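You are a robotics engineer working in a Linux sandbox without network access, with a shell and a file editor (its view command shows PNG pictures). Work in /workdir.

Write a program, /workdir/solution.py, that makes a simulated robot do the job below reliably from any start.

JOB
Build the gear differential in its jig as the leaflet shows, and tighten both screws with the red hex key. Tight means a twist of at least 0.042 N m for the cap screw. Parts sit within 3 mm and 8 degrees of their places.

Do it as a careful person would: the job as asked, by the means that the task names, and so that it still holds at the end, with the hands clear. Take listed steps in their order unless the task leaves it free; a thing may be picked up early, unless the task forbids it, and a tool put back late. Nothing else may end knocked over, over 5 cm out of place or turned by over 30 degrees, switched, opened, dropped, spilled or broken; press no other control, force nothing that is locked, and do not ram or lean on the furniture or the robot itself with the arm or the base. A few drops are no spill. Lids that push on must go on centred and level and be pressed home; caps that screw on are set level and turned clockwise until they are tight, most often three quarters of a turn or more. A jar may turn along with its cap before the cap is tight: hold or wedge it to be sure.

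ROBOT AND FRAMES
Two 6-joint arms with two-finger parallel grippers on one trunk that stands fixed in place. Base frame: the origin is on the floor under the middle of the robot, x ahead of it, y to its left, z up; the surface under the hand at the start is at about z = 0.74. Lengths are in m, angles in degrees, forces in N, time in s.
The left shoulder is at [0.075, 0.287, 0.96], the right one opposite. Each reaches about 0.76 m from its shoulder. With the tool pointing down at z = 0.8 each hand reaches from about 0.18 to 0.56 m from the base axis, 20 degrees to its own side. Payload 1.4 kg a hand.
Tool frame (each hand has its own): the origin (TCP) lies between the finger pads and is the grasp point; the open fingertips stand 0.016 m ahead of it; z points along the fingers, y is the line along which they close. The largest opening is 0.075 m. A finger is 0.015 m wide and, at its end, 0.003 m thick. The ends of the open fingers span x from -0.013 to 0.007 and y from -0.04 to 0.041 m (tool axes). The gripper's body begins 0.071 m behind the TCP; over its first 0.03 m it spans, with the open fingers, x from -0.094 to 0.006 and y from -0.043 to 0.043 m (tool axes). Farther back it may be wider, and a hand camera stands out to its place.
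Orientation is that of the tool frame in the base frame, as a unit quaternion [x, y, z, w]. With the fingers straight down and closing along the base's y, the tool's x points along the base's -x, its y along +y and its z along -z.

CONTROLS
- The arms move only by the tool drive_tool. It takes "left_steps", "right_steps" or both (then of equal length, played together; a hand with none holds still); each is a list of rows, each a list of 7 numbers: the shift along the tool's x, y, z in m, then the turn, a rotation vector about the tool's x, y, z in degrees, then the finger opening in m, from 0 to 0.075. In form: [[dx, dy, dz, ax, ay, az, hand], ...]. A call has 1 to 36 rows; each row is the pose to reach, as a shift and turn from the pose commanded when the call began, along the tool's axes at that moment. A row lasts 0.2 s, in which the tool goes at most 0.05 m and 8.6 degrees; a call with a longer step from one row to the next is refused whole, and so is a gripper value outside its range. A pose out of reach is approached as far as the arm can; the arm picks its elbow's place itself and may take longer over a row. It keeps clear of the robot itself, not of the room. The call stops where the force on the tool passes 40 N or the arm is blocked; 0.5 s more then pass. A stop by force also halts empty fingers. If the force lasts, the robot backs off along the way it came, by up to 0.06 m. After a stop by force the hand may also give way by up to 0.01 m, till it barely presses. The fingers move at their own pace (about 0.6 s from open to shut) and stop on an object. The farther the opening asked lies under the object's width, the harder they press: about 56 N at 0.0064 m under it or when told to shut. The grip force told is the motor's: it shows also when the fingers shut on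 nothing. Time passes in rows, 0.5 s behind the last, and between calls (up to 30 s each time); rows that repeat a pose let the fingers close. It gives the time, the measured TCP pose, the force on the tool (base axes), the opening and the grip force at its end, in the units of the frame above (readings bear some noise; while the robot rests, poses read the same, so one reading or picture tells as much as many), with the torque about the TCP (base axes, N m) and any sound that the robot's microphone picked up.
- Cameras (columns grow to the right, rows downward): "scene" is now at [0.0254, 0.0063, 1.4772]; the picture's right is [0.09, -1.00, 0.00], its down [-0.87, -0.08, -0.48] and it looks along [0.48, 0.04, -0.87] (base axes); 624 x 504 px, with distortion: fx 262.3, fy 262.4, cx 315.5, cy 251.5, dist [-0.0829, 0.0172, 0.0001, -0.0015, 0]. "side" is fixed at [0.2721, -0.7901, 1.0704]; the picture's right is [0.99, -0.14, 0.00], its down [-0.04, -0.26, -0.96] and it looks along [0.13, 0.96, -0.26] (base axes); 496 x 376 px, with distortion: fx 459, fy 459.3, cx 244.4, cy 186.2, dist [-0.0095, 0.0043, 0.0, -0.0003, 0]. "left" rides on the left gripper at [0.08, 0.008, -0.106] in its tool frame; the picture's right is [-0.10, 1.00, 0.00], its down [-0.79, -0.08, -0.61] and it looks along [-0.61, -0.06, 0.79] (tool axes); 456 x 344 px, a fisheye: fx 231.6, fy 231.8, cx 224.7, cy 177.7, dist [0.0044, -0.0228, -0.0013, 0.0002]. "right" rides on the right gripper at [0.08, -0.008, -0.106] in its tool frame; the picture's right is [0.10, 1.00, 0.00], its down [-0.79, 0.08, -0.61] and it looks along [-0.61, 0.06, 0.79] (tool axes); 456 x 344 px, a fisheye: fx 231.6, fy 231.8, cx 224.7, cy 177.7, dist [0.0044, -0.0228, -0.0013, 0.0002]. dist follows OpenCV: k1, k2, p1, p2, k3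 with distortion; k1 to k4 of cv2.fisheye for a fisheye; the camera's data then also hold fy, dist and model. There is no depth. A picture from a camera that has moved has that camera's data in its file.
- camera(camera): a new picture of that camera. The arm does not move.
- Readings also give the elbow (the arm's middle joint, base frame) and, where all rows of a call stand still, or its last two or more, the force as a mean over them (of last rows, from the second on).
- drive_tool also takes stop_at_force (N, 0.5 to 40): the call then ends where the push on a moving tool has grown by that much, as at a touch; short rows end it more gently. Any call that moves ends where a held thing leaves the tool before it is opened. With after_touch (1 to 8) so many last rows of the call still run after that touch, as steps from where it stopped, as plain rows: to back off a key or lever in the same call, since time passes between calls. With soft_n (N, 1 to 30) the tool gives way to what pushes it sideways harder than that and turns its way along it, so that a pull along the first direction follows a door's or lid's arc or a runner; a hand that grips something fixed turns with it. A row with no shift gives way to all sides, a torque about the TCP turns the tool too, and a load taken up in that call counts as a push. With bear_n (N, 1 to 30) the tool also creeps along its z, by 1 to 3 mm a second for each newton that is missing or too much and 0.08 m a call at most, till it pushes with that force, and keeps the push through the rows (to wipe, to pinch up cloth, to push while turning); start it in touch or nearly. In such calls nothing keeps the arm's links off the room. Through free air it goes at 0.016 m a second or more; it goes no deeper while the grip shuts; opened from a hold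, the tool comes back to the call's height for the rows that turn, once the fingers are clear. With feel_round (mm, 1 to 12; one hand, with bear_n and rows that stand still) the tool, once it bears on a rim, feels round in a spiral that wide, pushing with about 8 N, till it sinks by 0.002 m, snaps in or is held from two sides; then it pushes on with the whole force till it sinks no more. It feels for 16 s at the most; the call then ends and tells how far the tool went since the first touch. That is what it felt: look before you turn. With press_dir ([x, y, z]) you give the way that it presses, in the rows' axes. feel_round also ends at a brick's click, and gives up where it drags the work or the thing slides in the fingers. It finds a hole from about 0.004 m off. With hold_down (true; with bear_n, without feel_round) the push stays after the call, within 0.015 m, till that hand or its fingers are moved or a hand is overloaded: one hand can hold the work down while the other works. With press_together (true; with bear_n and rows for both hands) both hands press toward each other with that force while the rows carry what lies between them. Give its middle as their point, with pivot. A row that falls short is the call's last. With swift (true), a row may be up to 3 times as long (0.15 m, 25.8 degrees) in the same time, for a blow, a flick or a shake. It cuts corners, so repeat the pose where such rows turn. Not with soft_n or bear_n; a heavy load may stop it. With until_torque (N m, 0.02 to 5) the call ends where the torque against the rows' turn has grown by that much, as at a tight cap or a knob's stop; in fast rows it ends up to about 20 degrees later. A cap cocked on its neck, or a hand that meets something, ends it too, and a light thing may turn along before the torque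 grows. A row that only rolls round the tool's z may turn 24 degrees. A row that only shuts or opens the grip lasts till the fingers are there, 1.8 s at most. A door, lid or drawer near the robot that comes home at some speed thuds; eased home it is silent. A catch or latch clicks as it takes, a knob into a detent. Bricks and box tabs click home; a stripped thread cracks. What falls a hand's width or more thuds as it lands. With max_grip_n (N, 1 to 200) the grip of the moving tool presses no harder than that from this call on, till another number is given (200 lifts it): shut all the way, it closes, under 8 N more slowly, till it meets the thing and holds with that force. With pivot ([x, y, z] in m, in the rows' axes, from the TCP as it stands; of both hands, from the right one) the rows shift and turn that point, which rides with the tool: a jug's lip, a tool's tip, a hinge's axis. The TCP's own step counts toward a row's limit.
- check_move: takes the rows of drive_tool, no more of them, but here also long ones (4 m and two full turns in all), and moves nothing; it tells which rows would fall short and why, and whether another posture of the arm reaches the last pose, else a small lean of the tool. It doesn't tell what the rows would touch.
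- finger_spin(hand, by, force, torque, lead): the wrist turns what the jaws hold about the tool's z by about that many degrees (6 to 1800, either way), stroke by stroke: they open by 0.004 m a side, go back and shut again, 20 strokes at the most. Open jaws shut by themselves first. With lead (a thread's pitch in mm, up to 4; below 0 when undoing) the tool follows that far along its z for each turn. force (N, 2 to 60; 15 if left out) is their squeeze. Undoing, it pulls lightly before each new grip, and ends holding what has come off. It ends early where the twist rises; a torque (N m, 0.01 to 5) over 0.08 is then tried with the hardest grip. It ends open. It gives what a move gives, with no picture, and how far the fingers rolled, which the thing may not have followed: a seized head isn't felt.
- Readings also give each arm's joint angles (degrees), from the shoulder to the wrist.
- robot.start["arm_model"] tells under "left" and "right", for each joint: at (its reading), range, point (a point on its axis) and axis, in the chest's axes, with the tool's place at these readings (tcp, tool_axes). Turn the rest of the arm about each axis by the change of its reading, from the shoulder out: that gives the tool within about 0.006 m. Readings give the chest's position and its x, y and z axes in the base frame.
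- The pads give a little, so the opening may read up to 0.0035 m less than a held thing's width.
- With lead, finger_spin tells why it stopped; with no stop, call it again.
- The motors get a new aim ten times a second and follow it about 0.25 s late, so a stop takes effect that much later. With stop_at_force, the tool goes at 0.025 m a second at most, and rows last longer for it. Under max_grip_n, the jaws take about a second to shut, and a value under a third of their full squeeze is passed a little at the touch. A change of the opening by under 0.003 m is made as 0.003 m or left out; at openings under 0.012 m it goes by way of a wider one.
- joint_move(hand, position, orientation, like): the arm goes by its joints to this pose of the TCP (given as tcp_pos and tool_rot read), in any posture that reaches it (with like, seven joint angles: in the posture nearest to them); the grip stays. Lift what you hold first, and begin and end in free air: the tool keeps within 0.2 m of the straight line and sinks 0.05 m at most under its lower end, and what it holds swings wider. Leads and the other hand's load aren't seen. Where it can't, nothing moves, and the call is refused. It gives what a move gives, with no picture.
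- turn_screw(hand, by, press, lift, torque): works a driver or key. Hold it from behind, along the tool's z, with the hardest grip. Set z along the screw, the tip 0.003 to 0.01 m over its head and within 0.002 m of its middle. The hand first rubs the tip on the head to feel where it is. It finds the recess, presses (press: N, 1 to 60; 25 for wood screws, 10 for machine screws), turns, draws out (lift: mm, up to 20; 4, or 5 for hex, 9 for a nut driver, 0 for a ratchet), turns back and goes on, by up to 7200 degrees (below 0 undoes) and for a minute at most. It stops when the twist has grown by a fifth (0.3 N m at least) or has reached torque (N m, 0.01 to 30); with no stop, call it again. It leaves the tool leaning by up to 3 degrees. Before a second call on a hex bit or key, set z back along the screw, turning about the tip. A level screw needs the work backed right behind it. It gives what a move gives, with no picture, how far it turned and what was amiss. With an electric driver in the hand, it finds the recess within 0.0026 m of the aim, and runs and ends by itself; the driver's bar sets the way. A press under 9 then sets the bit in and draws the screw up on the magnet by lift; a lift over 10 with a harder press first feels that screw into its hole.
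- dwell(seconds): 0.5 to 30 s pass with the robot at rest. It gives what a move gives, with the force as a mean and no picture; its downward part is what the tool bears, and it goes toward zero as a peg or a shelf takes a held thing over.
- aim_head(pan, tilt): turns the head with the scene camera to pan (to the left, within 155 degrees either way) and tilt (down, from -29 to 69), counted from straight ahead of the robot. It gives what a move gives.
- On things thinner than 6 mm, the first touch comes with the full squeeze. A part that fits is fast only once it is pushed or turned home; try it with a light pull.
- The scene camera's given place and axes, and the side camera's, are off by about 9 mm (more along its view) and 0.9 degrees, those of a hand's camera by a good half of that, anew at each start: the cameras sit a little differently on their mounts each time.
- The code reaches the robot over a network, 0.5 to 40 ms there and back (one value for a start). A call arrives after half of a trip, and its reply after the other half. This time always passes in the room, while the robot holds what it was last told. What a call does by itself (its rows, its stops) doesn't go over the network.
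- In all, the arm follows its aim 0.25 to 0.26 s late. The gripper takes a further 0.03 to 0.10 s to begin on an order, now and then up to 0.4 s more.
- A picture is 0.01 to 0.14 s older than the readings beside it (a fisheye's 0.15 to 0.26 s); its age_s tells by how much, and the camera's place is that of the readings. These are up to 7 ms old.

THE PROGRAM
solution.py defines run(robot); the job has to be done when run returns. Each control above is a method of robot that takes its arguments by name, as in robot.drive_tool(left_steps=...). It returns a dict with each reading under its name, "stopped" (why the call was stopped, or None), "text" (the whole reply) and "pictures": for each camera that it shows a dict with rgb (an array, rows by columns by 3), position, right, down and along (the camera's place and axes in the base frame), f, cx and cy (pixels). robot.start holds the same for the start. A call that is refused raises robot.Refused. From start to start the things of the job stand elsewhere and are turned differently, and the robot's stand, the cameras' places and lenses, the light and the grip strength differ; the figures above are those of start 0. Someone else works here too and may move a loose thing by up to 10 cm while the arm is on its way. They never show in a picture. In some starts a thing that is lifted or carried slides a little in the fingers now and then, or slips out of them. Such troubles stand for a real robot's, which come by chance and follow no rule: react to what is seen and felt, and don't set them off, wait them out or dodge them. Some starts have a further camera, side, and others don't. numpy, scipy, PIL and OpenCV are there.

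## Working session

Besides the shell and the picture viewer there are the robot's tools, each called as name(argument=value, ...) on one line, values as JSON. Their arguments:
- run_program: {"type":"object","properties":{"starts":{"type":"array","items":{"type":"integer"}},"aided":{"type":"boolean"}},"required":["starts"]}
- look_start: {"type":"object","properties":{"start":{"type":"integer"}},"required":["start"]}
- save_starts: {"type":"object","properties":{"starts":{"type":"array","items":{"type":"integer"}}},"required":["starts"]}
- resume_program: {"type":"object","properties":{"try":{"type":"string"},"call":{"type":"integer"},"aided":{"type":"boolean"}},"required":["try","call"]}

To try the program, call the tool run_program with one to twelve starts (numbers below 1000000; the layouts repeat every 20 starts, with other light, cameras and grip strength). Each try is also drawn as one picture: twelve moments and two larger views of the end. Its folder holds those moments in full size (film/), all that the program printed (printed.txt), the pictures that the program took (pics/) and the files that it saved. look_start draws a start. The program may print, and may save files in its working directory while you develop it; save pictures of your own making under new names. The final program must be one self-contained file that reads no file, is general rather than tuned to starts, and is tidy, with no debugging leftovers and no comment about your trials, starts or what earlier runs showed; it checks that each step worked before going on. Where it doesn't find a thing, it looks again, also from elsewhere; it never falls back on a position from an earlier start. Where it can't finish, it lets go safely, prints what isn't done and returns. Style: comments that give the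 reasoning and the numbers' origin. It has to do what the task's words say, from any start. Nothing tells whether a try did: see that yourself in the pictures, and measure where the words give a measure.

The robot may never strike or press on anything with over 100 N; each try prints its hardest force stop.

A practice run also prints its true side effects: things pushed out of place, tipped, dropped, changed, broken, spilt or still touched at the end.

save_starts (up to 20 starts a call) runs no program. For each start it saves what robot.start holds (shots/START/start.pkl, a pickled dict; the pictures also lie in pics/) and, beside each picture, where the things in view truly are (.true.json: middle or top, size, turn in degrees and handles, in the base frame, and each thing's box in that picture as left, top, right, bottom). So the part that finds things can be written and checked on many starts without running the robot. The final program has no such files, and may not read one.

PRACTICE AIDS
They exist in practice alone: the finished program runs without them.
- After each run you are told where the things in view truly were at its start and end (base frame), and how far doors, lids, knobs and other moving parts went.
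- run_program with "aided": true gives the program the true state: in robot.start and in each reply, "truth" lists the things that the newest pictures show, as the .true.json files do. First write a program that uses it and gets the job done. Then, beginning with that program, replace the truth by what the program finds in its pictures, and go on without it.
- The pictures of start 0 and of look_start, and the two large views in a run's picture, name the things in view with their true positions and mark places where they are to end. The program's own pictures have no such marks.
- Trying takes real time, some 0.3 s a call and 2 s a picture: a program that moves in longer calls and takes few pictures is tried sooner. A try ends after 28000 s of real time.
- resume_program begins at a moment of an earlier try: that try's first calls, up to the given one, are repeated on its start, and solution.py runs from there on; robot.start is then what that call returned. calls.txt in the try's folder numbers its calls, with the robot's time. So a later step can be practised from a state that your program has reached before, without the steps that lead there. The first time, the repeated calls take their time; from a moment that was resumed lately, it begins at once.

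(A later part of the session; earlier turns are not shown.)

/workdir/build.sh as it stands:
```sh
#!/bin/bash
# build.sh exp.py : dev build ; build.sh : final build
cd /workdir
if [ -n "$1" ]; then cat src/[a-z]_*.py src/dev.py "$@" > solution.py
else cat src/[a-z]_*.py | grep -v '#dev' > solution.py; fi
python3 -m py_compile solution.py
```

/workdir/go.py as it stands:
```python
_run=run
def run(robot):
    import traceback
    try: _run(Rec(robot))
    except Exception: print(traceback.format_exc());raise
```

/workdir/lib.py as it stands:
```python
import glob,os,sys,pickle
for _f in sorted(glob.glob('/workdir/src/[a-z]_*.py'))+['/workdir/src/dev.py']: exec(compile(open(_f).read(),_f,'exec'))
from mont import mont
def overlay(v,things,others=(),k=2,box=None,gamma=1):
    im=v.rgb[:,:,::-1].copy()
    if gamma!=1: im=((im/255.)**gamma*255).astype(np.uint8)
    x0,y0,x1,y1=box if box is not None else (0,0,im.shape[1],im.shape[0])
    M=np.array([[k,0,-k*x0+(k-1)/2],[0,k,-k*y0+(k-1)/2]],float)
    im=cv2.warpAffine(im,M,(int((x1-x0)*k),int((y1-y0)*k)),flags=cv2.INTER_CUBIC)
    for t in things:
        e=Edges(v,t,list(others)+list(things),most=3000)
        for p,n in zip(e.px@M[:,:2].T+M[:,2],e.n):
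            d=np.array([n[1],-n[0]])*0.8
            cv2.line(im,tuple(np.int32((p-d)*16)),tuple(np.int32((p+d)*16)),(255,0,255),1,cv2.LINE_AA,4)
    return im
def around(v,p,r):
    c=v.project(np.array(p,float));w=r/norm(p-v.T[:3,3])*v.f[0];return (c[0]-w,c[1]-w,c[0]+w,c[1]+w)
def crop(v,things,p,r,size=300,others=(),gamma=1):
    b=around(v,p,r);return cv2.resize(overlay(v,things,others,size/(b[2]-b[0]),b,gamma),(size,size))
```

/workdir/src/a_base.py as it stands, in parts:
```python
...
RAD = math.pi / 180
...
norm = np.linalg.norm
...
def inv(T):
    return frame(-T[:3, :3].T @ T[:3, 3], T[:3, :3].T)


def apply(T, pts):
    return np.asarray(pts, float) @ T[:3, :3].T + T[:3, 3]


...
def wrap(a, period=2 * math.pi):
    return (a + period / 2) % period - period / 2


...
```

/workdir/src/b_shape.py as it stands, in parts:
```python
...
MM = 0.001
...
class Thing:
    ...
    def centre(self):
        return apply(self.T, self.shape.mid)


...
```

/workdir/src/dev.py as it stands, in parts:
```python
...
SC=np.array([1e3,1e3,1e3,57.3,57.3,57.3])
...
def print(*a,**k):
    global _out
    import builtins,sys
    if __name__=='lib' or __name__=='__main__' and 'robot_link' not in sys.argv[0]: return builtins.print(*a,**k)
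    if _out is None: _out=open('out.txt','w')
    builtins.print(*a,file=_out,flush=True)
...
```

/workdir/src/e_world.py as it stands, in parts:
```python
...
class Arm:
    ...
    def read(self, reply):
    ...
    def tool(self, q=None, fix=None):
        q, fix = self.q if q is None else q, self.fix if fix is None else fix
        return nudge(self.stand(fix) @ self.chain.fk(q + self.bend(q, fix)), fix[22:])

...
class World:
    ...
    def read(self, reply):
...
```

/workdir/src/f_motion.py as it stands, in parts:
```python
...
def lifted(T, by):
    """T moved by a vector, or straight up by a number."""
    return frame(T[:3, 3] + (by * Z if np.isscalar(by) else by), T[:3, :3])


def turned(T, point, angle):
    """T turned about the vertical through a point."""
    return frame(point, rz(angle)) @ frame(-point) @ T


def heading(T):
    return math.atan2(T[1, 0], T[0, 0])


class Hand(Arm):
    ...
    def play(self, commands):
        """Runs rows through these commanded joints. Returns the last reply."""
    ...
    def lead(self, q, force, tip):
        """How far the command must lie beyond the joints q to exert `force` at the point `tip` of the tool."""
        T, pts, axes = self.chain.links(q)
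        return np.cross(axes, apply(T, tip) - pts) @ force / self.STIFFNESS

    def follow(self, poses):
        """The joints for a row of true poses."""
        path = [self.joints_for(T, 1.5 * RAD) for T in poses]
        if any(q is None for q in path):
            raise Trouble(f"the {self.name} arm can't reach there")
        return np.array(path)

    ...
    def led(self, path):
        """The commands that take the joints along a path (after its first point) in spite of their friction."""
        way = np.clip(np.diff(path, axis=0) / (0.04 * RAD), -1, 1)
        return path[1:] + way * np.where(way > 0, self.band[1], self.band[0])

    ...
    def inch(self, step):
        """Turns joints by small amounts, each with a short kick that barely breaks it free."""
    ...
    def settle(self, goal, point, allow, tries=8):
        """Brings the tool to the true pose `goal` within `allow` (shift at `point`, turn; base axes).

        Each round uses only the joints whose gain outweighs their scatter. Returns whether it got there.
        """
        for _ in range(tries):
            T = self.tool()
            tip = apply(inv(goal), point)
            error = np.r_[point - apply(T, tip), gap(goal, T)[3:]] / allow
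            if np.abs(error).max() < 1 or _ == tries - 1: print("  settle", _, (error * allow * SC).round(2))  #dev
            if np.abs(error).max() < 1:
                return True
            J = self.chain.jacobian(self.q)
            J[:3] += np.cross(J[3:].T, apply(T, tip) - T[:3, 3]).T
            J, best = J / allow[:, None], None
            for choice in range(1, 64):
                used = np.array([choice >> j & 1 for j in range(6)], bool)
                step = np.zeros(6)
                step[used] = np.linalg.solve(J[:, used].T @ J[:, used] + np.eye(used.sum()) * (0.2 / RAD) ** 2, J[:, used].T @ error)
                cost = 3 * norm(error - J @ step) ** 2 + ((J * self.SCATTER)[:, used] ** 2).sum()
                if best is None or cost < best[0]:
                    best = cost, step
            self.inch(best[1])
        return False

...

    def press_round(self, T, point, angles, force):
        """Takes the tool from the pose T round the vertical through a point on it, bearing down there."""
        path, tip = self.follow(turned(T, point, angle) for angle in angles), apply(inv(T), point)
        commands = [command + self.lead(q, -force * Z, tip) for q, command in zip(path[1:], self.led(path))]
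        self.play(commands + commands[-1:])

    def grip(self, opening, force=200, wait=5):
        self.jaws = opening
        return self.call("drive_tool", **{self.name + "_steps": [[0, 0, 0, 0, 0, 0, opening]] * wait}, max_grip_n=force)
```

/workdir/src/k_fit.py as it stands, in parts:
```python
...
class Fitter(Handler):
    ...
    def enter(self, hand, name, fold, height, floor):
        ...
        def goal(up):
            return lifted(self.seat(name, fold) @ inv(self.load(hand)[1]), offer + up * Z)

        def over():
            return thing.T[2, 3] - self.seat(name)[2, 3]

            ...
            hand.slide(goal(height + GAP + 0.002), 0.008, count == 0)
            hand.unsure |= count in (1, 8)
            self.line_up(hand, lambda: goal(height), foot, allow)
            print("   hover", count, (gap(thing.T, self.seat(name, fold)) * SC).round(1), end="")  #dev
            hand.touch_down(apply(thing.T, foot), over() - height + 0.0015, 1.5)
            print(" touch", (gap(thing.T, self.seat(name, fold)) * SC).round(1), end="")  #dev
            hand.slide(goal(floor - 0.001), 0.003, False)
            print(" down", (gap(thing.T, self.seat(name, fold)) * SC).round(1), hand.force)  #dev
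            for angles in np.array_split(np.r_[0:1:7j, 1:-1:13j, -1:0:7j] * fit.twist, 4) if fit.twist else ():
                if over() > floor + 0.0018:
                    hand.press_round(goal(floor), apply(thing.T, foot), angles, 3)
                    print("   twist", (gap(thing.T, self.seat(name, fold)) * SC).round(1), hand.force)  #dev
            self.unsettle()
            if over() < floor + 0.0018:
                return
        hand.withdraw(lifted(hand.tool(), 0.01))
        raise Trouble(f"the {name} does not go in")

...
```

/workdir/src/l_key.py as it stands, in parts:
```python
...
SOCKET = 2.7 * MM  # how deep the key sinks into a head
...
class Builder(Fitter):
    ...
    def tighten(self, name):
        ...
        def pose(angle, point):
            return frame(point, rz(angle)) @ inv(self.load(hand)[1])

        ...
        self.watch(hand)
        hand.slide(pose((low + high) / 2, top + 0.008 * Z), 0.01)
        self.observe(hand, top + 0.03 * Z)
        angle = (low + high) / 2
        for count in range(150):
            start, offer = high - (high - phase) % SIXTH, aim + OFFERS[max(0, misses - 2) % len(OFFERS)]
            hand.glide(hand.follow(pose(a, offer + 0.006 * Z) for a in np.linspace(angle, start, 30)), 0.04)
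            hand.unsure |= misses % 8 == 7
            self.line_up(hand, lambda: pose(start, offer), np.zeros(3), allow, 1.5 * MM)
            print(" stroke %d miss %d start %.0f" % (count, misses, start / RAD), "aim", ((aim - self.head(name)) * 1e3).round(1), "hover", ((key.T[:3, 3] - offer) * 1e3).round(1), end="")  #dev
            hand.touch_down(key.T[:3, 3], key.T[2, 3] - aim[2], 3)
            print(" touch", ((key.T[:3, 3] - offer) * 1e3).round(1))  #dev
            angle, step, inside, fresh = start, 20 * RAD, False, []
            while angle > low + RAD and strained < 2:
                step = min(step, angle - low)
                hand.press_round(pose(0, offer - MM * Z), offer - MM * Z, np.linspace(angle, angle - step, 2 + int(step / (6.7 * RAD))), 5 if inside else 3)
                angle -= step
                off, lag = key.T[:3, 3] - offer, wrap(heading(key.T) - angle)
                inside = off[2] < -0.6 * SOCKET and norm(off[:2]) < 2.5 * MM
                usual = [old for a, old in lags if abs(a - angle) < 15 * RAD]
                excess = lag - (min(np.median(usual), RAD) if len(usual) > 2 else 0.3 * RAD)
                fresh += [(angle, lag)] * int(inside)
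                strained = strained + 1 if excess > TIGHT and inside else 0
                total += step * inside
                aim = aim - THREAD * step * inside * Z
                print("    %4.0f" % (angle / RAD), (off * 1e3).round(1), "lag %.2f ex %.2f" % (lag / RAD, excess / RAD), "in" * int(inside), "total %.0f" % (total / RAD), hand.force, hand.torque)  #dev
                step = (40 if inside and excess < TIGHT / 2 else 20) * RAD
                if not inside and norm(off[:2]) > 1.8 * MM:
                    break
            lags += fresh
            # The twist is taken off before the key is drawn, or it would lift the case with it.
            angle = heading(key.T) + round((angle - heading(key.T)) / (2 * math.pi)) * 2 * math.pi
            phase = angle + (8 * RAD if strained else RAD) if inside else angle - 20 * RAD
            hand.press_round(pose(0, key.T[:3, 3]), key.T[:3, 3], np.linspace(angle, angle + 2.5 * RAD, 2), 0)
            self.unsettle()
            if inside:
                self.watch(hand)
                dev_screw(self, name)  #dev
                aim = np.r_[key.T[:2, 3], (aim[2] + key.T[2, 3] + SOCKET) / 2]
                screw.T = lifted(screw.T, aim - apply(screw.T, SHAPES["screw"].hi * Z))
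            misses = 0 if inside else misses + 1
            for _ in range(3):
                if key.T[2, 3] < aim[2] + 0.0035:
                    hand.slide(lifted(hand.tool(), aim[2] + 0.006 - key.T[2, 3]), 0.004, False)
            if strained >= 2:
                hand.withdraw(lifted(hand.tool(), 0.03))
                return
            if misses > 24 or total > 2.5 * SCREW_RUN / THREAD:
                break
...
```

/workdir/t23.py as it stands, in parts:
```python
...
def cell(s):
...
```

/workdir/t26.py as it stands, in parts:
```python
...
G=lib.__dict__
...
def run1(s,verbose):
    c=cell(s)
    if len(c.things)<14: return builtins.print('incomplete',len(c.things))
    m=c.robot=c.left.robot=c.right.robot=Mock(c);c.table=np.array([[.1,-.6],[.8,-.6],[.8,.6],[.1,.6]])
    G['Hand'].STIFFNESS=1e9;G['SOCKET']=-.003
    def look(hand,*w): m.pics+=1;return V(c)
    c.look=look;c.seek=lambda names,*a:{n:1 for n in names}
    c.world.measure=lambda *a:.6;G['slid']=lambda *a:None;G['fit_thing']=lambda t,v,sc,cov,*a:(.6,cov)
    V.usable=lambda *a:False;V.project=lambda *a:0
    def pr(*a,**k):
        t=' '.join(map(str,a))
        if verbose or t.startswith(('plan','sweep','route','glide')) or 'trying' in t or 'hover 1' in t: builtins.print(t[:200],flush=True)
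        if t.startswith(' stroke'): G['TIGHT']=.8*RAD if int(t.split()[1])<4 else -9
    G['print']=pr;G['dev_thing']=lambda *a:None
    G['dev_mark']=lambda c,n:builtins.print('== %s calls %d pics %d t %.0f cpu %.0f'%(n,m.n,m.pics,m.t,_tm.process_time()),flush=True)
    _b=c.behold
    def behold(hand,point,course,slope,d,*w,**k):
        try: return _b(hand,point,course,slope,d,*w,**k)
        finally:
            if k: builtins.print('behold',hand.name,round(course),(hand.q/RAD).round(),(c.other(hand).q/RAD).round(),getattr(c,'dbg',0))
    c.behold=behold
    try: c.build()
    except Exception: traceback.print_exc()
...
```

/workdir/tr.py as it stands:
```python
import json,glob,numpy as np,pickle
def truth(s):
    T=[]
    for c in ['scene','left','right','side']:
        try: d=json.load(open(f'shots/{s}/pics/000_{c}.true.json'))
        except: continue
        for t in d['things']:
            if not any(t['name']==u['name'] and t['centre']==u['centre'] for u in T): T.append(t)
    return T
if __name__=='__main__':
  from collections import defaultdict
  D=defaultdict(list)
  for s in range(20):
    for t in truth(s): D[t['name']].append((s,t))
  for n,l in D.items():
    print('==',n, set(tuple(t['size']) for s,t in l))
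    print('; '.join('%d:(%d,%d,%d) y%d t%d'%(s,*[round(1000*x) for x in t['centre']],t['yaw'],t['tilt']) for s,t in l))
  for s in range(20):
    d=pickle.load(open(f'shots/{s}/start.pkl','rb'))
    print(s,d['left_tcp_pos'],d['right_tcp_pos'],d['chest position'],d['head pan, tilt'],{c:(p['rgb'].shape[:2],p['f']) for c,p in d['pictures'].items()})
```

```bash
cd /workdir && (timeout 200 python3 t26.py 10v 2>&1 | grep -A14 "sweep second" | head -32 | cut -c1-170) & cd /workdir; python3 - <<'EOF'
from t23 import *
c=cell(6)
for t in c.things.values(): print(t.name,(t.centre()*1e3).round(),round(math.acos(np.clip(t.T[2,2],-1,1))/RAD),(t.T[:3,2]).round(2))
print(c.walls[0].T[:3,3])
EOF
wait
```

```text
gear board [442. 324. 759.] 0 [0. 0. 1.]
jig [455. 120. 761.] 0 [0. 0. 1.]
flange board [ 458. -100.  762.] 0 [0. 0. 1.]
bearing [ 399. -121.  760.] 0 [-0. -0.  1.]
cross [414. 356. 754.] 0 [-0. -0.  1.]
first screw [ 417. -170.  756.] 0 [-0. -0.  1.]
second screw [ 417. -170.  756.] 0 [-0. -0.  1.]
lower sun [435. 484. 759.] 0 [-0. -0.  1.]
gasket [416. -52. 757.] 0 [ 0.01 -0.    1.  ]
key [ 512. -151.  794.] 4 [-0.05  0.04  1.  ]
ring [555. -64. 757.] 17 [ 0.29 -0.01  0.96]
case [421. 207. 766.] 86 [ 0.06 -1.    0.06]
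cup [519. 430. 748.] 87 [-0.13 -0.99  0.05]
upper sun [500. 377. 765.] 180 [ 0.  0. -1.]
[0.659 0.108 0.74 ]
sweep second screw right 110 335
behold left 0 [ -7.  24. 102.  48.  20. -27.] [41. 44. 56. 68. -0. -2.] (20, -10, 0, -20, array([ -7.,  24., 102.,  48.,  20., -27.]))
   observed [0. 0. 0. 0. 0. 0.] at point [ 0.  0. -0.]
  settle 4 [ 0.09  0.01  0.05  0.27 -0.17 -1.85]
  settle 0 [ 0.09  0.01  0.05  0.27 -0.17 -1.85]
 stroke 0 miss 0 start 335 aim [ 0. -0.  0.] hover [0.3 0.3 1.5]
 touch [-0.1  0.  -0. ]
     315 [ 4.1  3.5 -0.6] lag -0.02 ex -0.32  total 0 [0 0 0] [0 0 0]
  settle 1 [-0.03  0.18 -0.2   0.25 -0.14 -1.82]
  settle 0 [-0.03  0.18 -0.2   0.25 -0.14 -1.82]
 stroke 1 miss 1 start 295 aim [ 0. -0.  0.] hover [0.4 0.1 1.7]
 touch [ 0.  -0.2 -0. ]
     275 [ 4.2  3.8 -0.1] lag 0.00 ex -0.30  total 0 [0 0 0] [0 0 0]
  settle 1 [-0.11  0.15 -0.05  0.17 -0.22 -1.64]
  settle 0 [-0.11  0.15 -0.05  0.17 -0.22 -1.64]
--
sweep second screw right 110 335
behold left 0 [ -7.  24. 102.  48.  20. -27.] [41. 44. 56. 68. -0. -2.] (20, -10, 0, -20, array([ -7.,  24., 102.,  48.,  20., -27.]))
   observed [0. 0. 0. 0. 0. 0.] at point [0. 0. 0.]
  settle 1 [ 0.06  0.   -0.04  0.26 -0.15 -1.85]
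  settle 0 [ 0.06  0.   -0.04  0.26 -0.15 -1.85]
 stroke 0 miss 0 start 335 aim [ 0. -0.  0.] hover [0.3 0.3 1.5]
 touch [-0.1  0.  -0. ]
     315 [ 4.1  3.5 -0.6] lag -0.02 ex -0.32  total 0 [0 0 0] [0 0 0]
  settle 1 [-0.03  0.18 -0.2   0.25 -0.14 -1.82]
  settle 0 [-0.03  0.18 -0.2   0.25 -0.14 -1.82]
 stroke 1 miss 1 start 295 aim [ 0. -0.  0.] hover [0.4 0.1 1.7]
 touch [ 0.  -0.2 -0. ]
     275 [ 4.2  3.8 -0.1] lag 0.00 ex -0.30  total 0 [0 0 0] [0 0 0]
  settle 1 [-0.11  0.15 -0.05  0.17 -0.22 -1.64]
  settle 0 [-0.11  0.15 -0.05  0.17 -0.22 -1.64]
--
```

```bash
cd /workdir && sed -i "s/        if t.startswith(' stroke'): G/        if t.startswith('sweep') and verbose: builtins.print((c.right.band\/RAD).round(2),(c.right.q\/RAD).round())\n        if t.startswith('     ') and verbose: builtins.print((c.right.q\/RAD).round(2))\n&/" t26.py && timeout 300 python3 t26.py 10v 2>&1 | grep -A16 "sweep" | head -44 | cut -c1-170; python3 -c "
from t23 import *
c=cell(10);print(c.right.chain.lo/RAD,c.right.chain.hi/RAD)"
```

```text
sweep first screw right 160 290
[[0.26 1.62 0.72 0.94 0.77 0.59]
 [0.25 1.61 0.72 0.93 0.76 0.6 ]] [ 14.  33.  83.  61. -10. -76.]
behold left 0 [ -5.   0. 128.  28.  11. -30.] [45. 57. 34. 79. -0. -0.] (20, 10, 0, -20, array([ -5.,   0., 128.,  28.,  11., -30.]))
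   observed [0. 0. 0. 0. 0. 0.] at point [0. 0. 0.]
  settle 7 [ 0.04 -0.09  1.23  0.18 -0.3  -2.16]
  settle 7 [ 0.04 -0.09  1.23  0.18 -0.3  -2.16]
 stroke 0 miss 0 start 290 aim [ 0. -0.  0.] hover [0.3 0.4 0.3]
 touch [ 0.2  0.4 -0. ]
     270 [ 2.1  2.2 -5.3] lag 0.00 ex -0.30  total 0 [0 0 0] [0 0 0]
[ 46.    56.67  36.82  78.34  -7.05 -43.56]
  settle 7 [ 0.08  0.17 -0.86  0.05 -0.26 -2.98]
  settle 7 [ 0.08  0.17 -0.86  0.05 -0.26 -2.98]
 stroke 1 miss 1 start 250 aim [ 0. -0.  0.] hover [0.2 0.1 2.4]
 touch [-0.2 -0.3 -0. ]
     230 [ 2.2  2.2 -6.4] lag 0.00 ex -0.30  total 0 [0 0 0] [0 0 0]
[44.94 57.19 36.22 75.71 -0.89 -4.98]
--
sweep second screw right 110 335
[[0.26 1.62 0.72 0.94 0.77 0.59]
 [0.25 1.61 0.72 0.93 0.76 0.59]] [44. 58. 28. 83.  4. 20.]
behold left 0 [ -7.  24. 102.  48.  20. -27.] [41. 44. 56. 68. -0. -2.] (20, -10, 0, -20, array([ -7.,  24., 102.,  48.,  20., -27.]))
   observed [0. 0. 0. 0. 0. 0.] at point [ 0.  0. -0.]
  settle 4 [ 0.09  0.01  0.05  0.27 -0.17 -1.85]
  settle 0 [ 0.09  0.01  0.05  0.27 -0.17 -1.85]
 stroke 0 miss 0 start 335 aim [ 0. -0.  0.] hover [0.3 0.3 1.5]
 touch [-0.1  0.  -0. ]
     315 [ 4.1  3.5 -0.6] lag -0.02 ex -0.32  total 0 [0 0 0] [0 0 0]
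[ 42.62  44.29  58.17  76.71 -10.17 -92.4 ]
  settle 1 [-0.03  0.18 -0.2   0.25 -0.14 -1.82]
  settle 0 [-0.03  0.18 -0.2   0.25 -0.14 -1.82]
 stroke 1 miss 1 start 295 aim [ 0. -0.  0.] hover [0.4 0.1 1.7]
 touch [ 0.  -0.2 -0. ]
     275 [ 4.2  3.8 -0.1] lag 0.00 ex -0.30  total 0 [0 0 0] [0 0 0]
[ 42.26  44.62  57.57  70.22  -8.08 -52.29]
--
sweep second screw right 110 335
[[0.26 1.62 0.72 0.93 0.77 0.6 ]
 [0.25 1.61 0.72 0.94 0.76 0.59]] [ 43.  45.  50.  85. -10. -95.]
behold left 0 [ -7.  24. 102.  48.  20. -27.] [41. 44. 56. 68. -0. -2.] (20, -10, 0, -20, array([ -7.,  24., 102.,  48.,  20., -27.]))
   observed [0. 0. 0. 0. 0. 0.] at point [0. 0. 0.]
  settle 1 [ 0.06  0.   -0.04  0.26 -0.15 -1.85]
  settle 0 [ 0.06  0.   -0.04  0.26 -0.15 -1.85]
 stroke 0 miss 0 start 335 aim [ 0. -0.  0.] hover [0.3 0.3 1.5]
[-148.  -88.    2.  -88.  -88. -118.] [ 73. 118. 175.  88.  88. 118.]
```

```bash
cd /workdir && sed -i "s/^    _b=c.behold/    _p=c.right.press_round\n    def pp(T,point,angles,force):\n        h=c.right;q0=h.q;_p(T,point,angles,force)\n        if verbose: builtins.print('PR',(q0\/RAD).round(2),(h.follow(turned(T,point,a) for a in angles)\/RAD).round(2),(h.q\/RAD).round(2))\n    c.right.press_round=pp\n&/" t26.py && timeout 300 python3 t26.py 10v 2>&1 | grep -A18 "sweep second" | head -20 | cut -c1-170
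```

```text
sweep second screw right 110 335
[[0.26 1.62 0.72 0.94 0.77 0.59]
 [0.25 1.61 0.72 0.93 0.76 0.59]] [44. 58. 28. 83.  4. 20.]
behold left 0 [ -7.  24. 102.  48.  20. -27.] [41. 44. 56. 68. -0. -2.] (20, -10, 0, -20, array([ -7.,  24., 102.,  48.,  20., -27.]))
   observed [0. 0. 0. 0. 0. 0.] at point [ 0.  0. -0.]
  settle 4 [ 0.09  0.01  0.05  0.27 -0.17 -1.85]
  settle 0 [ 0.09  0.01  0.05  0.27 -0.17 -1.85]
 stroke 0 miss 0 start 335 aim [ 0. -0.  0.] hover [0.3 0.3 1.5]
 touch [-0.1  0.  -0. ]
PR [  42.53   44.29   58.09   81.68   -9.17 -114.64] [[  42.5    43.47   59.72   80.07   -9.39 -112.82]
 [  42.57   43.52   59.61   78.99   -9.79 -105.99]
 [  42.62   43.58   59.5    77.86  -10.05  -99.19]
 [  42.64   43.64   59.4    76.71  -10.17  -92.4 ]] [ 42.62  44.29  58.17  76.71 -10.17 -92.4 ]
     315 [ 4.1  3.5 -0.6] lag -0.02 ex -0.32  total 0 [0 0 0] [0 0 0]
[ 42.62  44.29  58.17  76.71 -10.17 -92.4 ]
PR [ 42.62  44.29  58.17  76.71 -10.17 -92.4 ] [[ 42.62  45.29  56.4   78.03 -10.17 -92.4 ]
 [ 42.61  45.27  56.45  78.47 -10.14 -94.94]] [ 42.62  44.29  57.89  78.47 -10.17 -94.94]
  settle 1 [-0.03  0.18 -0.2   0.25 -0.14 -1.82]
  settle 0 [-0.03  0.18 -0.2   0.25 -0.14 -1.82]
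--
```

```bash
cd /workdir && cat > /tmp/p.py <<'EOF'
s=open('/workdir/src/f_motion.py').read()
a=s.index("    def press_round");b=s.index("    def grip(")
s=s[:a]+'''    def press_round(self, T, point, start, end, force):
        """Turns the tool round the vertical through a point on it, bearing down there.

        The angles count from the pose T. Whatever the tool is now off that way is made up for as it goes.
        """
        share = np.linspace(0, 1, 2 + int(abs(end - start) / (6.7 * RAD)))
        path, tip = self.follow(turned(T, point, start + (end - start) * f) for f in share), apply(inv(T), point)
        path += np.outer(1 - share, self.q - path[0])
        commands = [command + self.lead(q, -force * Z, tip) for q, command in zip(path[1:], self.led(path))]
        self.play(commands + commands[-1:])

'''+s[b:]
open('/workdir/src/f_motion.py','w').write(s)
s=open('/workdir/src/k_fit.py').read()
s=s.replace('''            for angles in np.array_split(np.r_[0:1:7j, 1:-1:13j, -1:0:7j] * fit.twist, 4) if fit.twist else ():
                if over() > floor + 0.0018:
                    hand.press_round(goal(floor), apply(thing.T, foot), angles, 3)
''','''            for start, end in ((0, 1), (1, 0), (0, -1), (-1, 0)) if fit.twist else ():
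                if over() > floor + 0.0018:
                    hand.press_round(goal(floor), apply(thing.T, foot), start * fit.twist, end * fit.twist, 3)
''')
open('/workdir/src/k_fit.py','w').write(s)
s=open('/workdir/src/l_key.py').read()
s=s.replace('''                hand.press_round(pose(0, offer - MM * Z), offer - MM * Z, np.linspace(angle, angle - step, 2 + int(step / (6.7 * RAD))), 5 if inside else 3)
''','''                if inside:
                    hand.press_round(pose(angle, offer - SOCKET * Z), offer - SOCKET * Z, 0, -step, 5)
                else:
                    angle += wrap(heading(key.T) - angle)
                    hand.press_round(hand.tool(), key.T[:3, 3], 0, -step, 3)
''')
s=s.replace('''            angle = heading(key.T) + round((angle - heading(key.T)) / (2 * math.pi)) * 2 * math.pi
''','''            angle += wrap(heading(key.T) - angle)
''')
s=s.replace('''hand.press_round(pose(0, key.T[:3, 3]), key.T[:3, 3], np.linspace(angle, angle + 2.5 * RAD, 2), 0)''','''hand.press_round(hand.tool(), key.T[:3, 3], 0, 2.5 * RAD, 0)''')
open('/workdir/src/l_key.py','w').write(s)
s=open('/workdir/t26.py').read()
a=s.index("    _p=c.right");b=s.index("    _b=c.behold")
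s=s[:a]+s[b:]
open('/workdir/t26.py','w').write(s)
EOF
python3 /tmp/p.py;  timeout 300 python3 t26.py 10v 2>&1 | grep -v "^\[" | grep -A24 "sweep second" | head -30 | cut -c1-170; cat exp15.py | head -90
```

```text
def run(robot):
    robot=Rec(robot);c=dev_resume(robot,'029_start1','in3');hand=c.right;key=c.things['key'];a0=c.a0;top=c.top2+[.001,0,0]
    G=lambda:c.world.grips['key'][1]
    pose=lambda a,z:frame(top+z*Z,rz(a*RAD))@inv(G())
    arc=lambda a,b,z:[hand.joints_for(pose(t,z),1.5*RAD) for t in np.linspace(a,b,2+int(abs(a-b)/6))]
    def turn(a,b,z,F,hold=1):
        path=np.array(arc(a,b,z));cmd=[k+hand.lead(q,-F*Z,G()[:3,3]) for q,k in zip(path[1:],hand.led(path))]
        r=hand.play(cmd+cmd[-1:]*hold);lag=wrap(math.atan2(key.T[1,0],key.T[0,0])/RAD-b,360);d=(key.T[:3,3]-top)*1e3
        tt=r['right_wrist_torque'][2]+np.cross(hand.tool()[:3,3]-key.T[:3,3],r['right_ft_force'])[2]
        print('   %4d'%(a0-b),d.round(1),'lag %.2f dq %.2f'%(lag,(cmd[-1]-hand.q)[5]/RAD),'T',r['right_wrist_torque'][2],'tip %.2f'%tt,r['right_ft_force'],hand.opening,[l for l in r['text'].split('\n') if 'sound' in l or 'crack' in l or 'hear' in l]);return lag,d
    a=c.a
    for n in range(30):
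        lag,d=turn(a0-a,a0-a-4,-.002,5,2);a+=4
        if n%4==3: screws(robot,'scene')
        if lag>8: break
```

```bash
cd /workdir && timeout 300 python3 t26.py 10v > /tmp/m1.txt 2>&1; grep -v "^\[" /tmp/m1.txt | grep -A24 "sweep first" | head -30 | cut -c1-170; tail -5 /tmp/m1.txt
```

```text
sweep first screw right 160 290
 [0.25 1.61 0.72 0.93 0.76 0.6 ]] [ 14.  33.  83.  61. -10. -76.]
behold left 0 [ -5.   0. 128.  28.  11. -30.] [45. 57. 34. 79. -0. -0.] (20, 10, 0, -20, array([ -5.,   0., 128.,  28.,  11., -30.]))
   observed [0. 0. 0. 0. 0. 0.] at point [0. 0. 0.]
  settle 7 [ 0.04 -0.09  1.23  0.18 -0.3  -2.16]
  settle 7 [ 0.04 -0.09  1.23  0.18 -0.3  -2.16]
 stroke 0 miss 0 start 290 aim [ 0. -0.  0.] hover [0.3 0.4 0.3]
 touch [ 0.2  0.4 -0. ]
     272 [0.2 0.3 0.1] lag -0.00 ex -0.30 in total 20 [0 0 0] [0 0 0]
     232 [-0. -0.  3.] lag -0.00 ex -0.30  total 20 [0 0 0] [0 0 0]
     212 [0.1 0.  3. ] lag 0.00 ex -0.30  total 20 [0 0 0] [0 0 0]
     192 [0. 0. 3.] lag 0.00 ex -0.30  total 20 [0 0 0] [0 0 0]
     172 [0. 0. 3.] lag 0.00 ex -0.30  total 20 [0 0 0] [0 0 0]
     160 [0. 0. 3.] lag 0.00 ex -0.30  total 20 [0 0 0] [0 0 0]
  settle 7 [ 0.03  0.07 -0.98  0.07 -0.21 -2.21]
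  settle 7 [ 0.03  0.07 -0.98  0.07 -0.21 -2.21]
 stroke 1 miss 1 start 260 aim [ 0. -0. -0.] hover [0.3 0.2 2.5]
 touch [-0.2 -0.3 -0. ]
     242 [-0.2 -0.3 -0.1] lag 0.00 ex -0.30 in total 40 [0 0 0] [0 0 0]
     202 [-0. -0.  3.] lag 0.00 ex -0.30  total 40 [0 0 0] [0 0 0]
     182 [-0. -0.  3.] lag 0.00 ex -0.30  total 40 [0 0 0] [0 0 0]
     162 [-0. -0.  3.] lag 0.00 ex -0.30  total 40 [0 0 0] [0 0 0]
     160 [-0.2  0.1  2.7] lag 0.03 ex -0.27  total 40 [0 0 0] [0 0 0]
  settle 7 [ 0.03 -0.18 -0.1   0.04 -0.28 -2.89]
  settle 7 [ 0.01 -0.17 -0.1   0.04 -0.28 -2.91]
--
sweep first screw right 160 280
 [0.26 1.61 0.72 0.94 0.76 0.6 ]] [ 46.  59.  26.  85.  -6. -34.]
route left 47 -4.2 [0.024 0.025]
behold left 0 [ -2.  12. 116.  39.  17. -24.] [45. 57. 34. 79.  1.  5.] (20, 0, 0, -20, array([ -2.,  12., 116.,  39.,  17., -24.]))
    self.attempt(*step)
    ~~~~~~~~~~~~^^^^^^^
  File "/workdir/src/l_key.py", line 166, in attempt
    raise Trouble("five attempts failed")
lib.Trouble: five attempts failed
```

```bash
cd /workdir && cat > /tmp/p.py <<'EOF'
s=open('/workdir/src/f_motion.py').read()
s=s.replace('''            J, best = J / allow[:, None], None
''','''            J, best = J / allow[:, None], (3 * norm(error) ** 2, None)
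''')
s=s.replace('''                if best is None or cost < best[0]:
                    best = cost, step
            self.inch(best[1])
''','''                if cost < best[0]:
                    best = cost, step
            if best[0] > 2.7 * norm(error) ** 2:
                print("  settle gives up", _, (error * allow * SC).round(2))  #dev
                break
            self.inch(best[1])
''')
open('/workdir/src/f_motion.py','w').write(s)
s=open('/workdir/t26.py').read()
s=s.replace("G['SOCKET']=-.003","G['SOCKET']=0.;_pr=G['Hand'].press_round;G['Hand'].press_round=lambda h,T,p,a,b,f:_pr(h,lifted(T,-f*.0003),p,a,b,f)").replace("G['Hand'].STIFFNESS=1e9;","G['Hand'].STIFFNESS=1e9\n    if G['SOCKET']: ")
open('/workdir/t26.py','w').write(s)
EOF
python3 /tmp/p.py; timeout 300 python3 t26.py 10v > /tmp/m1.txt 2>&1; grep -c "gives up" /tmp/m1.txt; grep "gives up" /tmp/m1.txt | head -20; tail -3 /tmp/m1.txt; free -m; df -h /workdir | tail -1; du -sh runs; ./build.sh go.py
```

```text
10
  settle gives up 3 [ 0.12 -0.11  1.59 -0.06  0.05 -0.23]
  settle gives up 0 [ 0.12 -0.11  1.59 -0.06  0.05 -0.23]
  settle gives up 1 [-0.07  0.06  1.51  0.03  0.03 -0.  ]
  settle gives up 0 [-0.07  0.06  1.51  0.03  0.03 -0.  ]
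  settle gives up 1 [ 0.07 -0.12 -1.7  -0.15 -0.06 -1.61]
  settle gives up 0 [ 0.07 -0.12 -1.7  -0.15 -0.06 -1.61]
  settle gives up 5 [ 0.01 -0.1   1.23  0.18 -0.3  -2.19]
  settle gives up 0 [ 0.01 -0.1   1.23  0.18 -0.3  -2.19]
  settle gives up 3 [ 0.02 -0.01 -1.06  0.09 -0.08  1.28]
  settle gives up 0 [ 0.02 -0.01 -1.06  0.09 -0.08  1.28]
   pushed [-0. -0. -1.  0.  0. -0.] [0 0 0]
   inspect 0: 0.60 [0. 0. 0. 0. 0. 0.]
== cup calls 373 pics 194 t 802 cpu 20
               total        used        free      shared  buff/cache   available
Mem:            3984         286        3576          13         345        3698
Swap:              0           0           0
/dev/vda        252G  3.6G   78G   5% /
2.1G	runs
```

```bash
cd /workdir && ls runs | tail -4 && ./build.sh go.py && grep -n "gives up" solution.py && ps aux | grep -c python
```

```text
031_start42
031_start44
031_start47
031_start52
1032:                print("  settle gives up", _, (error * allow * SC).round(2))  #dev
2
```

```bash
cd /workdir && sed -i 's/np.zeros(3), allow, 1.5 \* MM)/np.zeros(3), allow, 2 * MM)/' src/l_key.py && ./build.sh go.py
```

```text
(no output)
```

run_program(starts=[61,62,64,66,67,72], aided=true)

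```text
start 61: the program crashed; ended at 20 s after 9 calls; force stops 0; side effects: none; picture: runs/032_start61/film.png
truly, at the start (base frame, m): differential case middle [0.245, 0.128, 0.762], turned 81.0 degrees; sun gear middle [0.364, 0.384, 0.759], turned 28.0 degrees; planet cross middle [0.46, 0.142, 0.748], turned 54.0 degrees; sun gear middle [0.41, 0.285, 0.767], turned -90.0 degrees; gasket middle [0.29, -0.144, 0.758], turned -85.0 degrees; ring gear middle [0.461, -0.132, 0.75], turned 102.0 degrees; hub bearing middle [0.283, -0.215, 0.76], turned -85.0 degrees; drive cup middle [0.27, 0.192, 0.759], turned 57.0 degrees; cap screw middle [0.293, -0.259, 0.757], turned -130.0 degrees; red hex key middle [0.397, -0.229, 0.795], turned -85.0 degrees; flange board middle [0.339, -0.186, 0.762], turned -85.0 degrees; differential jig middle [0.355, 0.02, 0.761], turned -90.0 degrees; gear board middle [0.355, 0.23, 0.759], turned -90.0 degrees; differential leaflet middle [0.681, 0.074, 0.873], turned -104.0 degrees
truly, at the end (base frame, m): differential case middle [0.245, 0.128, 0.762], turned 81.0 degrees; sun gear middle [0.364, 0.384, 0.759], turned 28.0 degrees; planet cross middle [0.46, 0.142, 0.748], turned 54.0 degrees; sun gear middle [0.41, 0.285, 0.767], turned -90.0 degrees; gasket middle [0.29, -0.144, 0.758], turned -85.0 degrees; ring gear middle [0.461, -0.132, 0.75], turned 102.0 degrees; hub bearing middle [0.283, -0.215, 0.76], turned -85.0 degrees; drive cup middle [0.27, 0.192, 0.759], turned 57.0 degrees; cap screw middle [0.36, -0.135, 0.757], turned -175.0 degrees; cap screw middle [0.293, -0.259, 0.757], turned -130.0 degrees; gear board middle [0.355, 0.23, 0.759], turned -90.0 degrees; differential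 jig middle [0.355, 0.02, 0.761], turned -90.0 degrees; red hex key middle [0.397, -0.229, 0.795], turned -85.0 degrees; differential leaflet middle [0.681, 0.074, 0.873], turned -104.0 degrees; flange board middle [0.339, -0.186, 0.762], turned -85.0 degrees; towel tray middle [0.275, -0.795, 0.755], turned -90.0 degrees
Traceback (most recent call last):
  File "solution.py", line 2533, in run
    try: _run(Rec(robot))
         ~~~~^^^^^^^^^^^^
  File "solution.py", line 2427, in run
    builder.build()
    ~~~~~~~~~~~~~^^
  File "solution.py", line 2410, in build
    self.take_stock()
    ~~~~~~~~~~~~~~~^^
  File "solution.py", line 1706, in take_stock
    views += self.survey(stations)
             ~~~~~~~~~~~^^^^^^^^^^
  File "solution.py", line 1676, in survey
    views += self.behold(hand, point, side * course, slope, distance)
             ~~~~~~~~~~~^^^^^^^^^^^^^^^^^^^^^^^^^^^^^^^^^^^^^^^^^^^^^
  File "solution.py", line 1292, in behold
    return [view] * view.steady
           ~~~~~~~^~~~~~~~~~~~~
TypeError: can't multiply sequence by non-int of type 'numpy.bool'

start 62: the program crashed; ended at 22 s after 9 calls; force stops 0; side effects: none; picture: runs/032_start62/film.png
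truly, at the start (base frame, m): differential case middle [0.256, 0.288, 0.762], turned 46.0 degrees; sun gear middle [0.346, 0.262, 0.767], turned 3.0 degrees; planet cross middle [0.399, 0.152, 0.758], turned 133.0 degrees; sun gear middle [0.4, 0.225, 0.767], turned -94.0 degrees; gasket middle [0.316, -0.203, 0.758], turned -88.0 degrees; ring gear middle [0.431, -0.202, 0.758], turned 43.0 degrees; hub bearing middle [0.305, -0.273, 0.76], turned -88.0 degrees; drive cup middle [0.235, 0.178, 0.748], turned -96.0 degrees; cap screw middle [0.378, -0.14, 0.749], turned -110.0 degrees; cap screw middle [0.319, -0.322, 0.757], turned 89.0 degrees; gear board middle [0.342, 0.174, 0.759], turned -94.0 degrees; red hex key middle [0.419, -0.292, 0.795], turned -88.0 degrees; flange board middle [0.362, -0.246, 0.762], turned -88.0 degrees; differential jig middle [0.355, -0.03, 0.761], turned -90.0 degrees; differential leaflet middle [0.658, -0.021, 0.873], turned -85.0 degrees
truly, at the end (base frame, m): differential case middle [0.256, 0.288, 0.762], turned 46.0 degrees; sun gear middle [0.346, 0.262, 0.767], turned 3.0 degrees; planet cross middle [0.399, 0.152, 0.758], turned 133.0 degrees; sun gear middle [0.4, 0.225, 0.767], turned -94.0 degrees; gasket middle [0.316, -0.203, 0.758], turned -88.0 degrees; ring gear middle [0.431, -0.202, 0.758], turned 43.0 degrees; hub bearing middle [0.305, -0.273, 0.76], turned -88.0 degrees; drive cup middle [0.235, 0.178, 0.748], turned -96.0 degrees; cap screw middle [0.378, -0.14, 0.749], turned -110.0 degrees; cap screw middle [0.319, -0.322, 0.757], turned 89.0 degrees; gear board middle [0.342, 0.174, 0.759], turned -94.0 degrees; differential jig middle [0.355, -0.03, 0.761], turned -90.0 degrees; red hex key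 middle [0.419, -0.292, 0.795], turned -88.0 degrees; flange board middle [0.362, -0.246, 0.762], turned -88.0 degrees; differential leaflet middle [0.658, -0.021, 0.873], turned -85.0 degrees
Traceback (most recent call last):
  File "solution.py", line 2533, in run
    try: _run(Rec(robot))
         ~~~~^^^^^^^^^^^^
  File "solution.py", line 2427, in run
    builder.build()
    ~~~~~~~~~~~~~^^
  File "solution.py", line 2410, in build
    self.take_stock()
    ~~~~~~~~~~~~~~~^^
  File "solution.py", line 1706, in take_stock
    views += self.survey(stations)
             ~~~~~~~~~~~^^^^^^^^^^
  File "solution.py", line 1676, in survey
    views += self.behold(hand, point, side * course, slope, distance)
             ~~~~~~~~~~~^^^^^^^^^^^^^^^^^^^^^^^^^^^^^^^^^^^^^^^^^^^^^
  File "solution.py", line 1292, in behold
    return [view] * view.steady
           ~~~~~~~^~~~~~~~~~~~~
TypeError: can't multiply sequence by non-int of type 'numpy.bool'

start 64: the program crashed; ended at 20 s after 9 calls; force stops 0; side effects: none; picture: runs/032_start64/film.png
truly, at the start (base frame, m): differential case middle [0.435, 0.044, 0.766], turned 11.0 degrees; sun gear middle [0.465, 0.32, 0.759], turned -108.0 degrees; planet cross middle [0.546, 0.165, 0.755], turned -80.0 degrees; sun gear middle [0.548, 0.23, 0.767], turned -90.0 degrees; gasket middle [0.444, -0.2, 0.758], turned -89.0 degrees; ring gear middle [0.565, -0.152, 0.758], turned -15.0 degrees; hub bearing middle [0.432, -0.27, 0.76], turned -89.0 degrees; drive cup middle [0.386, 0.223, 0.748], turned 90.0 degrees; cap screw middle [0.514, -0.363, 0.749], turned -110.0 degrees; gear board middle [0.493, 0.175, 0.759], turned -90.0 degrees; differential jig middle [0.505, -0.03, 0.761],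 turned -90.0 degrees; red hex key middle [0.546, -0.291, 0.795], turned -89.0 degrees; flange board middle [0.49, -0.244, 0.762], turned -89.0 degrees; towel tray middle [0.425, -0.845, 0.755], turned -90.0 degrees
truly, at the end (base frame, m): differential case middle [0.435, 0.044, 0.766], turned 11.0 degrees; sun gear middle [0.465, 0.32, 0.759], turned -108.0 degrees; planet cross middle [0.546, 0.165, 0.755], turned -80.0 degrees; sun gear middle [0.548, 0.23, 0.767], turned -90.0 degrees; gasket middle [0.444, -0.2, 0.758], turned -89.0 degrees; ring gear middle [0.565, -0.152, 0.758], turned -15.0 degrees; hub bearing middle [0.432, -0.27, 0.76], turned -89.0 degrees; drive cup middle [0.386, 0.223, 0.748], turned 90.0 degrees; cap screw middle [0.45, -0.157, 0.757], turned 169.0 degrees; cap screw middle [0.514, -0.363, 0.749], turned -110.0 degrees; gear board middle [0.493, 0.175, 0.759], turned -90.0 degrees; differential jig middle [0.505, -0.03, 0.761], turned -90.0 degrees; red hex key middle [0.546, -0.291, 0.795], turned -89.0 degrees; flange board middle [0.49, -0.244, 0.762], turned -89.0 degrees; differential leaflet middle [0.803, -0.1, 0.873], turned -82.0 degrees
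Traceback (most recent call last):
  File "solution.py", line 2533, in run
    try: _run(Rec(robot))
         ~~~~^^^^^^^^^^^^
  File "solution.py", line 2427, in run
    builder.build()
    ~~~~~~~~~~~~~^^
  File "solution.py", line 2410, in build
    self.take_stock()
    ~~~~~~~~~~~~~~~^^
  File "solution.py", line 1706, in take_stock
    views += self.survey(stations)
             ~~~~~~~~~~~^^^^^^^^^^
  File "solution.py", line 1676, in survey
    views += self.behold(hand, point, side * course, slope, distance)
             ~~~~~~~~~~~^^^^^^^^^^^^^^^^^^^^^^^^^^^^^^^^^^^^^^^^^^^^^
  File "solution.py", line 1292, in behold
    return [view] * view.steady
           ~~~~~~~^~~~~~~~~~~~~
TypeError: can't multiply sequence by non-int of type 'numpy.bool'

start 66: the program crashed; ended at 16 s after 7 calls; force stops 0; side effects: none; picture: runs/032_start66/film.png
truly, at the start (base frame, m): differential case middle [0.421, 0.207, 0.766], turned -177.0 degrees; sun gear middle [0.435, 0.484, 0.759], turned -30.0 degrees; planet cross middle [0.414, 0.356, 0.755], turned 26.0 degrees; sun gear middle [0.5, 0.377, 0.767], turned -92.0 degrees; gasket middle [0.416, -0.053, 0.758], turned -93.0 degrees; ring gear middle [0.555, -0.064, 0.758], turned -60.0 degrees; hub bearing middle [0.399, -0.122, 0.76], turned -93.0 degrees; drive cup middle [0.518, 0.431, 0.748], turned -5.0 degrees; towel tray middle [0.375, -0.695, 0.755], turned -90.0 degrees; red hex key middle [0.511, -0.151, 0.795], turned -93.0 degrees; gear board middle [0.442, 0.324, 0.759], turned -92.0 degrees; flange board middle [0.458, -0.1, 0.762], turned -93.0 degrees
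truly, at the end (base frame, m): differential case middle [0.421, 0.207, 0.766], turned -177.0 degrees; sun gear middle [0.435, 0.484, 0.759], turned -30.0 degrees; planet cross middle [0.414, 0.356, 0.755], turned 26.0 degrees; sun gear middle [0.5, 0.377, 0.767], turned -92.0 degrees; gasket middle [0.416, -0.053, 0.758], turned -93.0 degrees; ring gear middle [0.555, -0.064, 0.758], turned -60.0 degrees; hub bearing middle [0.399, -0.122, 0.76], turned -93.0 degrees; drive cup middle [0.518, 0.431, 0.748], turned -5.0 degrees; cap screw middle [0.417, -0.171, 0.757], turned 25.0 degrees; gear board middle [0.442, 0.324, 0.759], turned -92.0 degrees; differential jig middle [0.455, 0.12, 0.761], turned -90.0 degrees; differential leaflet middle [0.755, 0.108, 0.873], turned -102.0 degrees; towel tray middle [0.375, -0.695, 0.755], turned -90.0 degrees; red hex key middle [0.511, -0.151, 0.795], turned -93.0 degrees; flange board middle [0.458, -0.1, 0.762], turned -93.0 degrees
Traceback (most recent call last):
  File "solution.py", line 2533, in run
    try: _run(Rec(robot))
         ~~~~^^^^^^^^^^^^
  File "solution.py", line 2427, in run
    builder.build()
    ~~~~~~~~~~~~~^^
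  File "solution.py", line 2410, in build
    self.take_stock()
    ~~~~~~~~~~~~~~~^^
  File "solution.py", line 1706, in take_stock
    views += self.survey(stations)
             ~~~~~~~~~~~^^^^^^^^^^
  File "solution.py", line 1676, in survey
    views += self.behold(hand, point, side * course, slope, distance)
             ~~~~~~~~~~~^^^^^^^^^^^^^^^^^^^^^^^^^^^^^^^^^^^^^^^^^^^^^
  File "solution.py", line 1292, in behold
    return [view] * view.steady
           ~~~~~~~^~~~~~~~~~~~~
TypeError: can't multiply sequence by non-int of type 'numpy.bool'

start 67: the program crashed; ended at 20 s after 9 calls; force stops 0; side effects: none; picture: runs/032_start67/film.png
truly, at the start (base frame, m): differential case middle [0.239, 0.197, 0.764], turned -162.0 degrees; sun gear middle [0.373, 0.369, 0.759], turned -118.0 degrees; planet cross middle [0.395, 0.163, 0.757], turned -175.0 degrees; sun gear middle [0.41, 0.285, 0.767], turned -90.0 degrees; gasket middle [0.333, -0.148, 0.758], turned -90.0 degrees; ring gear middle [0.459, -0.157, 0.758], turned 7.0 degrees; hub bearing middle [0.32, -0.218, 0.76], turned -90.0 degrees; drive cup middle [0.319, 0.217, 0.759], turned 0.0 degrees; cap screw middle [0.246, -0.165, 0.749], turned -29.0 degrees; cap screw middle [0.323, -0.339, 0.749], turned -88.0 degrees; red hex key middle [0.433, -0.241, 0.795], turned -90.0 degrees; flange board middle [0.378, -0.193, 0.762], turned -90.0 degrees; gear board middle [0.355, 0.23, 0.759], turned -90.0 degrees; differential jig middle [0.355, 0.02, 0.761], turned -90.0 degrees; differential leaflet middle [0.657, 0.118, 0.873], turned -100.0 degrees
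truly, at the end (base frame, m): differential case middle [0.239, 0.197, 0.764], turned -162.0 degrees; sun gear middle [0.373, 0.369, 0.759], turned -118.0 degrees; planet cross middle [0.395, 0.163, 0.757], turned -175.0 degrees; sun gear middle [0.41, 0.285, 0.767], turned -90.0 degrees; gasket middle [0.333, -0.148, 0.758], turned -90.0 degrees; ring gear middle [0.459, -0.157, 0.758], turned 7.0 degrees; hub bearing middle [0.32, -0.218, 0.76], turned -90.0 degrees; drive cup middle [0.319, 0.217, 0.759], turned 0.0 degrees; cap screw middle [0.246, -0.165, 0.749], turned -29.0 degrees; cap screw middle [0.323, -0.339, 0.749], turned -88.0 degrees; gear board middle [0.355, 0.23, 0.759], turned -90.0 degrees; differential jig middle [0.355, 0.02, 0.761], turned -90.0 degrees; red hex key middle [0.433, -0.241, 0.795], turned -90.0 degrees; differential leaflet middle [0.657, 0.118, 0.873], turned -100.0 degrees; flange board middle [0.378, -0.193, 0.762], turned -90.0 degrees; towel tray middle [0.275, -0.795, 0.755], turned -90.0 degrees
Traceback (most recent call last):
  File "solution.py", line 2533, in run
    try: _run(Rec(robot))
         ~~~~^^^^^^^^^^^^
  File "solution.py", line 2427, in run
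    builder.build()
    ~~~~~~~~~~~~~^^
  File "solution.py", line 2410, in build
    self.take_stock()
    ~~~~~~~~~~~~~~~^^
  File "solution.py", line 1706, in take_stock
    views += self.survey(stations)
             ~~~~~~~~~~~^^^^^^^^^^
  File "solution.py", line 1676, in survey
    views += self.behold(hand, point, side * course, slope, distance)
             ~~~~~~~~~~~^^^^^^^^^^^^^^^^^^^^^^^^^^^^^^^^^^^^^^^^^^^^^
  File "solution.py", line 1292, in behold
    return [view] * view.steady
           ~~~~~~~^~~~~~~~~~~~~
TypeError: can't multiply sequence by non-int of type 'numpy.bool'

start 72: the program crashed; ended at 20 s after 9 calls; force stops 0; side effects: none; picture: runs/032_start72/film.png
truly, at the start (base frame, m): differential case middle [0.339, 0.074, 0.77], turned 24.0 degrees; sun gear middle [0.395, 0.23, 0.75], turned -179.0 degrees; planet cross middle [0.504, 0.029, 0.751], turned 135.0 degrees; sun gear middle [0.473, 0.173, 0.767], turned -93.0 degrees; gasket middle [0.36, -0.245, 0.758], turned -90.0 degrees; ring gear middle [0.307, -0.395, 0.755], turned -133.0 degrees; hub bearing middle [0.347, -0.315, 0.76], turned -90.0 degrees; drive cup middle [0.46, 0.239, 0.751], turned -111.0 degrees; cap screw middle [0.51, -0.317, 0.749], turned -53.0 degrees; cap screw middle [0.392, -0.408, 0.749], turned -157.0 degrees; red hex key middle [0.46, -0.338, 0.795], turned -90.0 degrees; flange board middle [0.405, -0.29, 0.762], turned -90.0 degrees; differential jig middle [0.405, -0.08, 0.761], turned -90.0 degrees; gear board middle [0.415, 0.12, 0.759], turned -93.0 degrees
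truly, at the end (base frame, m): differential case middle [0.339, 0.074, 0.77], turned 24.0 degrees; sun gear middle [0.395, 0.23, 0.75], turned -179.0 degrees; planet cross middle [0.504, 0.029, 0.751], turned 135.0 degrees; sun gear middle [0.473, 0.173, 0.767], turned -93.0 degrees; gasket middle [0.36, -0.245, 0.758], turned -90.0 degrees; ring gear middle [0.307, -0.395, 0.755], turned -133.0 degrees; hub bearing middle [0.347, -0.315, 0.76], turned -90.0 degrees; drive cup middle [0.46, 0.239, 0.751], turned -111.0 degrees; cap screw middle [0.51, -0.317, 0.749], turned -53.0 degrees; cap screw middle [0.392, -0.408, 0.749], turned -157.0 degrees; gear board middle [0.415, 0.12, 0.759], turned -93.0 degrees; differential jig middle [0.405, -0.08, 0.761], turned -90.0 degrees; red hex key middle [0.46, -0.338, 0.795], turned -90.0 degrees; flange board middle [0.405, -0.29, 0.762], turned -90.0 degrees; differential leaflet middle [0.725, -0.153, 0.873], turned -72.0 degrees
Traceback (most recent call last):
  File "solution.py", line 2533, in run
    try: _run(Rec(robot))
         ~~~~^^^^^^^^^^^^
  File "solution.py", line 2427, in run
    builder.build()
    ~~~~~~~~~~~~~^^
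  File "solution.py", line 2410, in build
    self.take_stock()
    ~~~~~~~~~~~~~~~^^
  File "solution.py", line 1706, in take_stock
    views += self.survey(stations)
             ~~~~~~~~~~~^^^^^^^^^^
  File "solution.py", line 1676, in survey
    views += self.behold(hand, point, side * course, slope, distance)
             ~~~~~~~~~~~^^^^^^^^^^^^^^^^^^^^^^^^^^^^^^^^^^^^^^^^^^^^^
  File "solution.py", line 1292, in behold
    return [view] * view.steady
           ~~~~~~~^~~~~~~~~~~~~
TypeError: can't multiply sequence by non-int of type 'numpy.bool'
```

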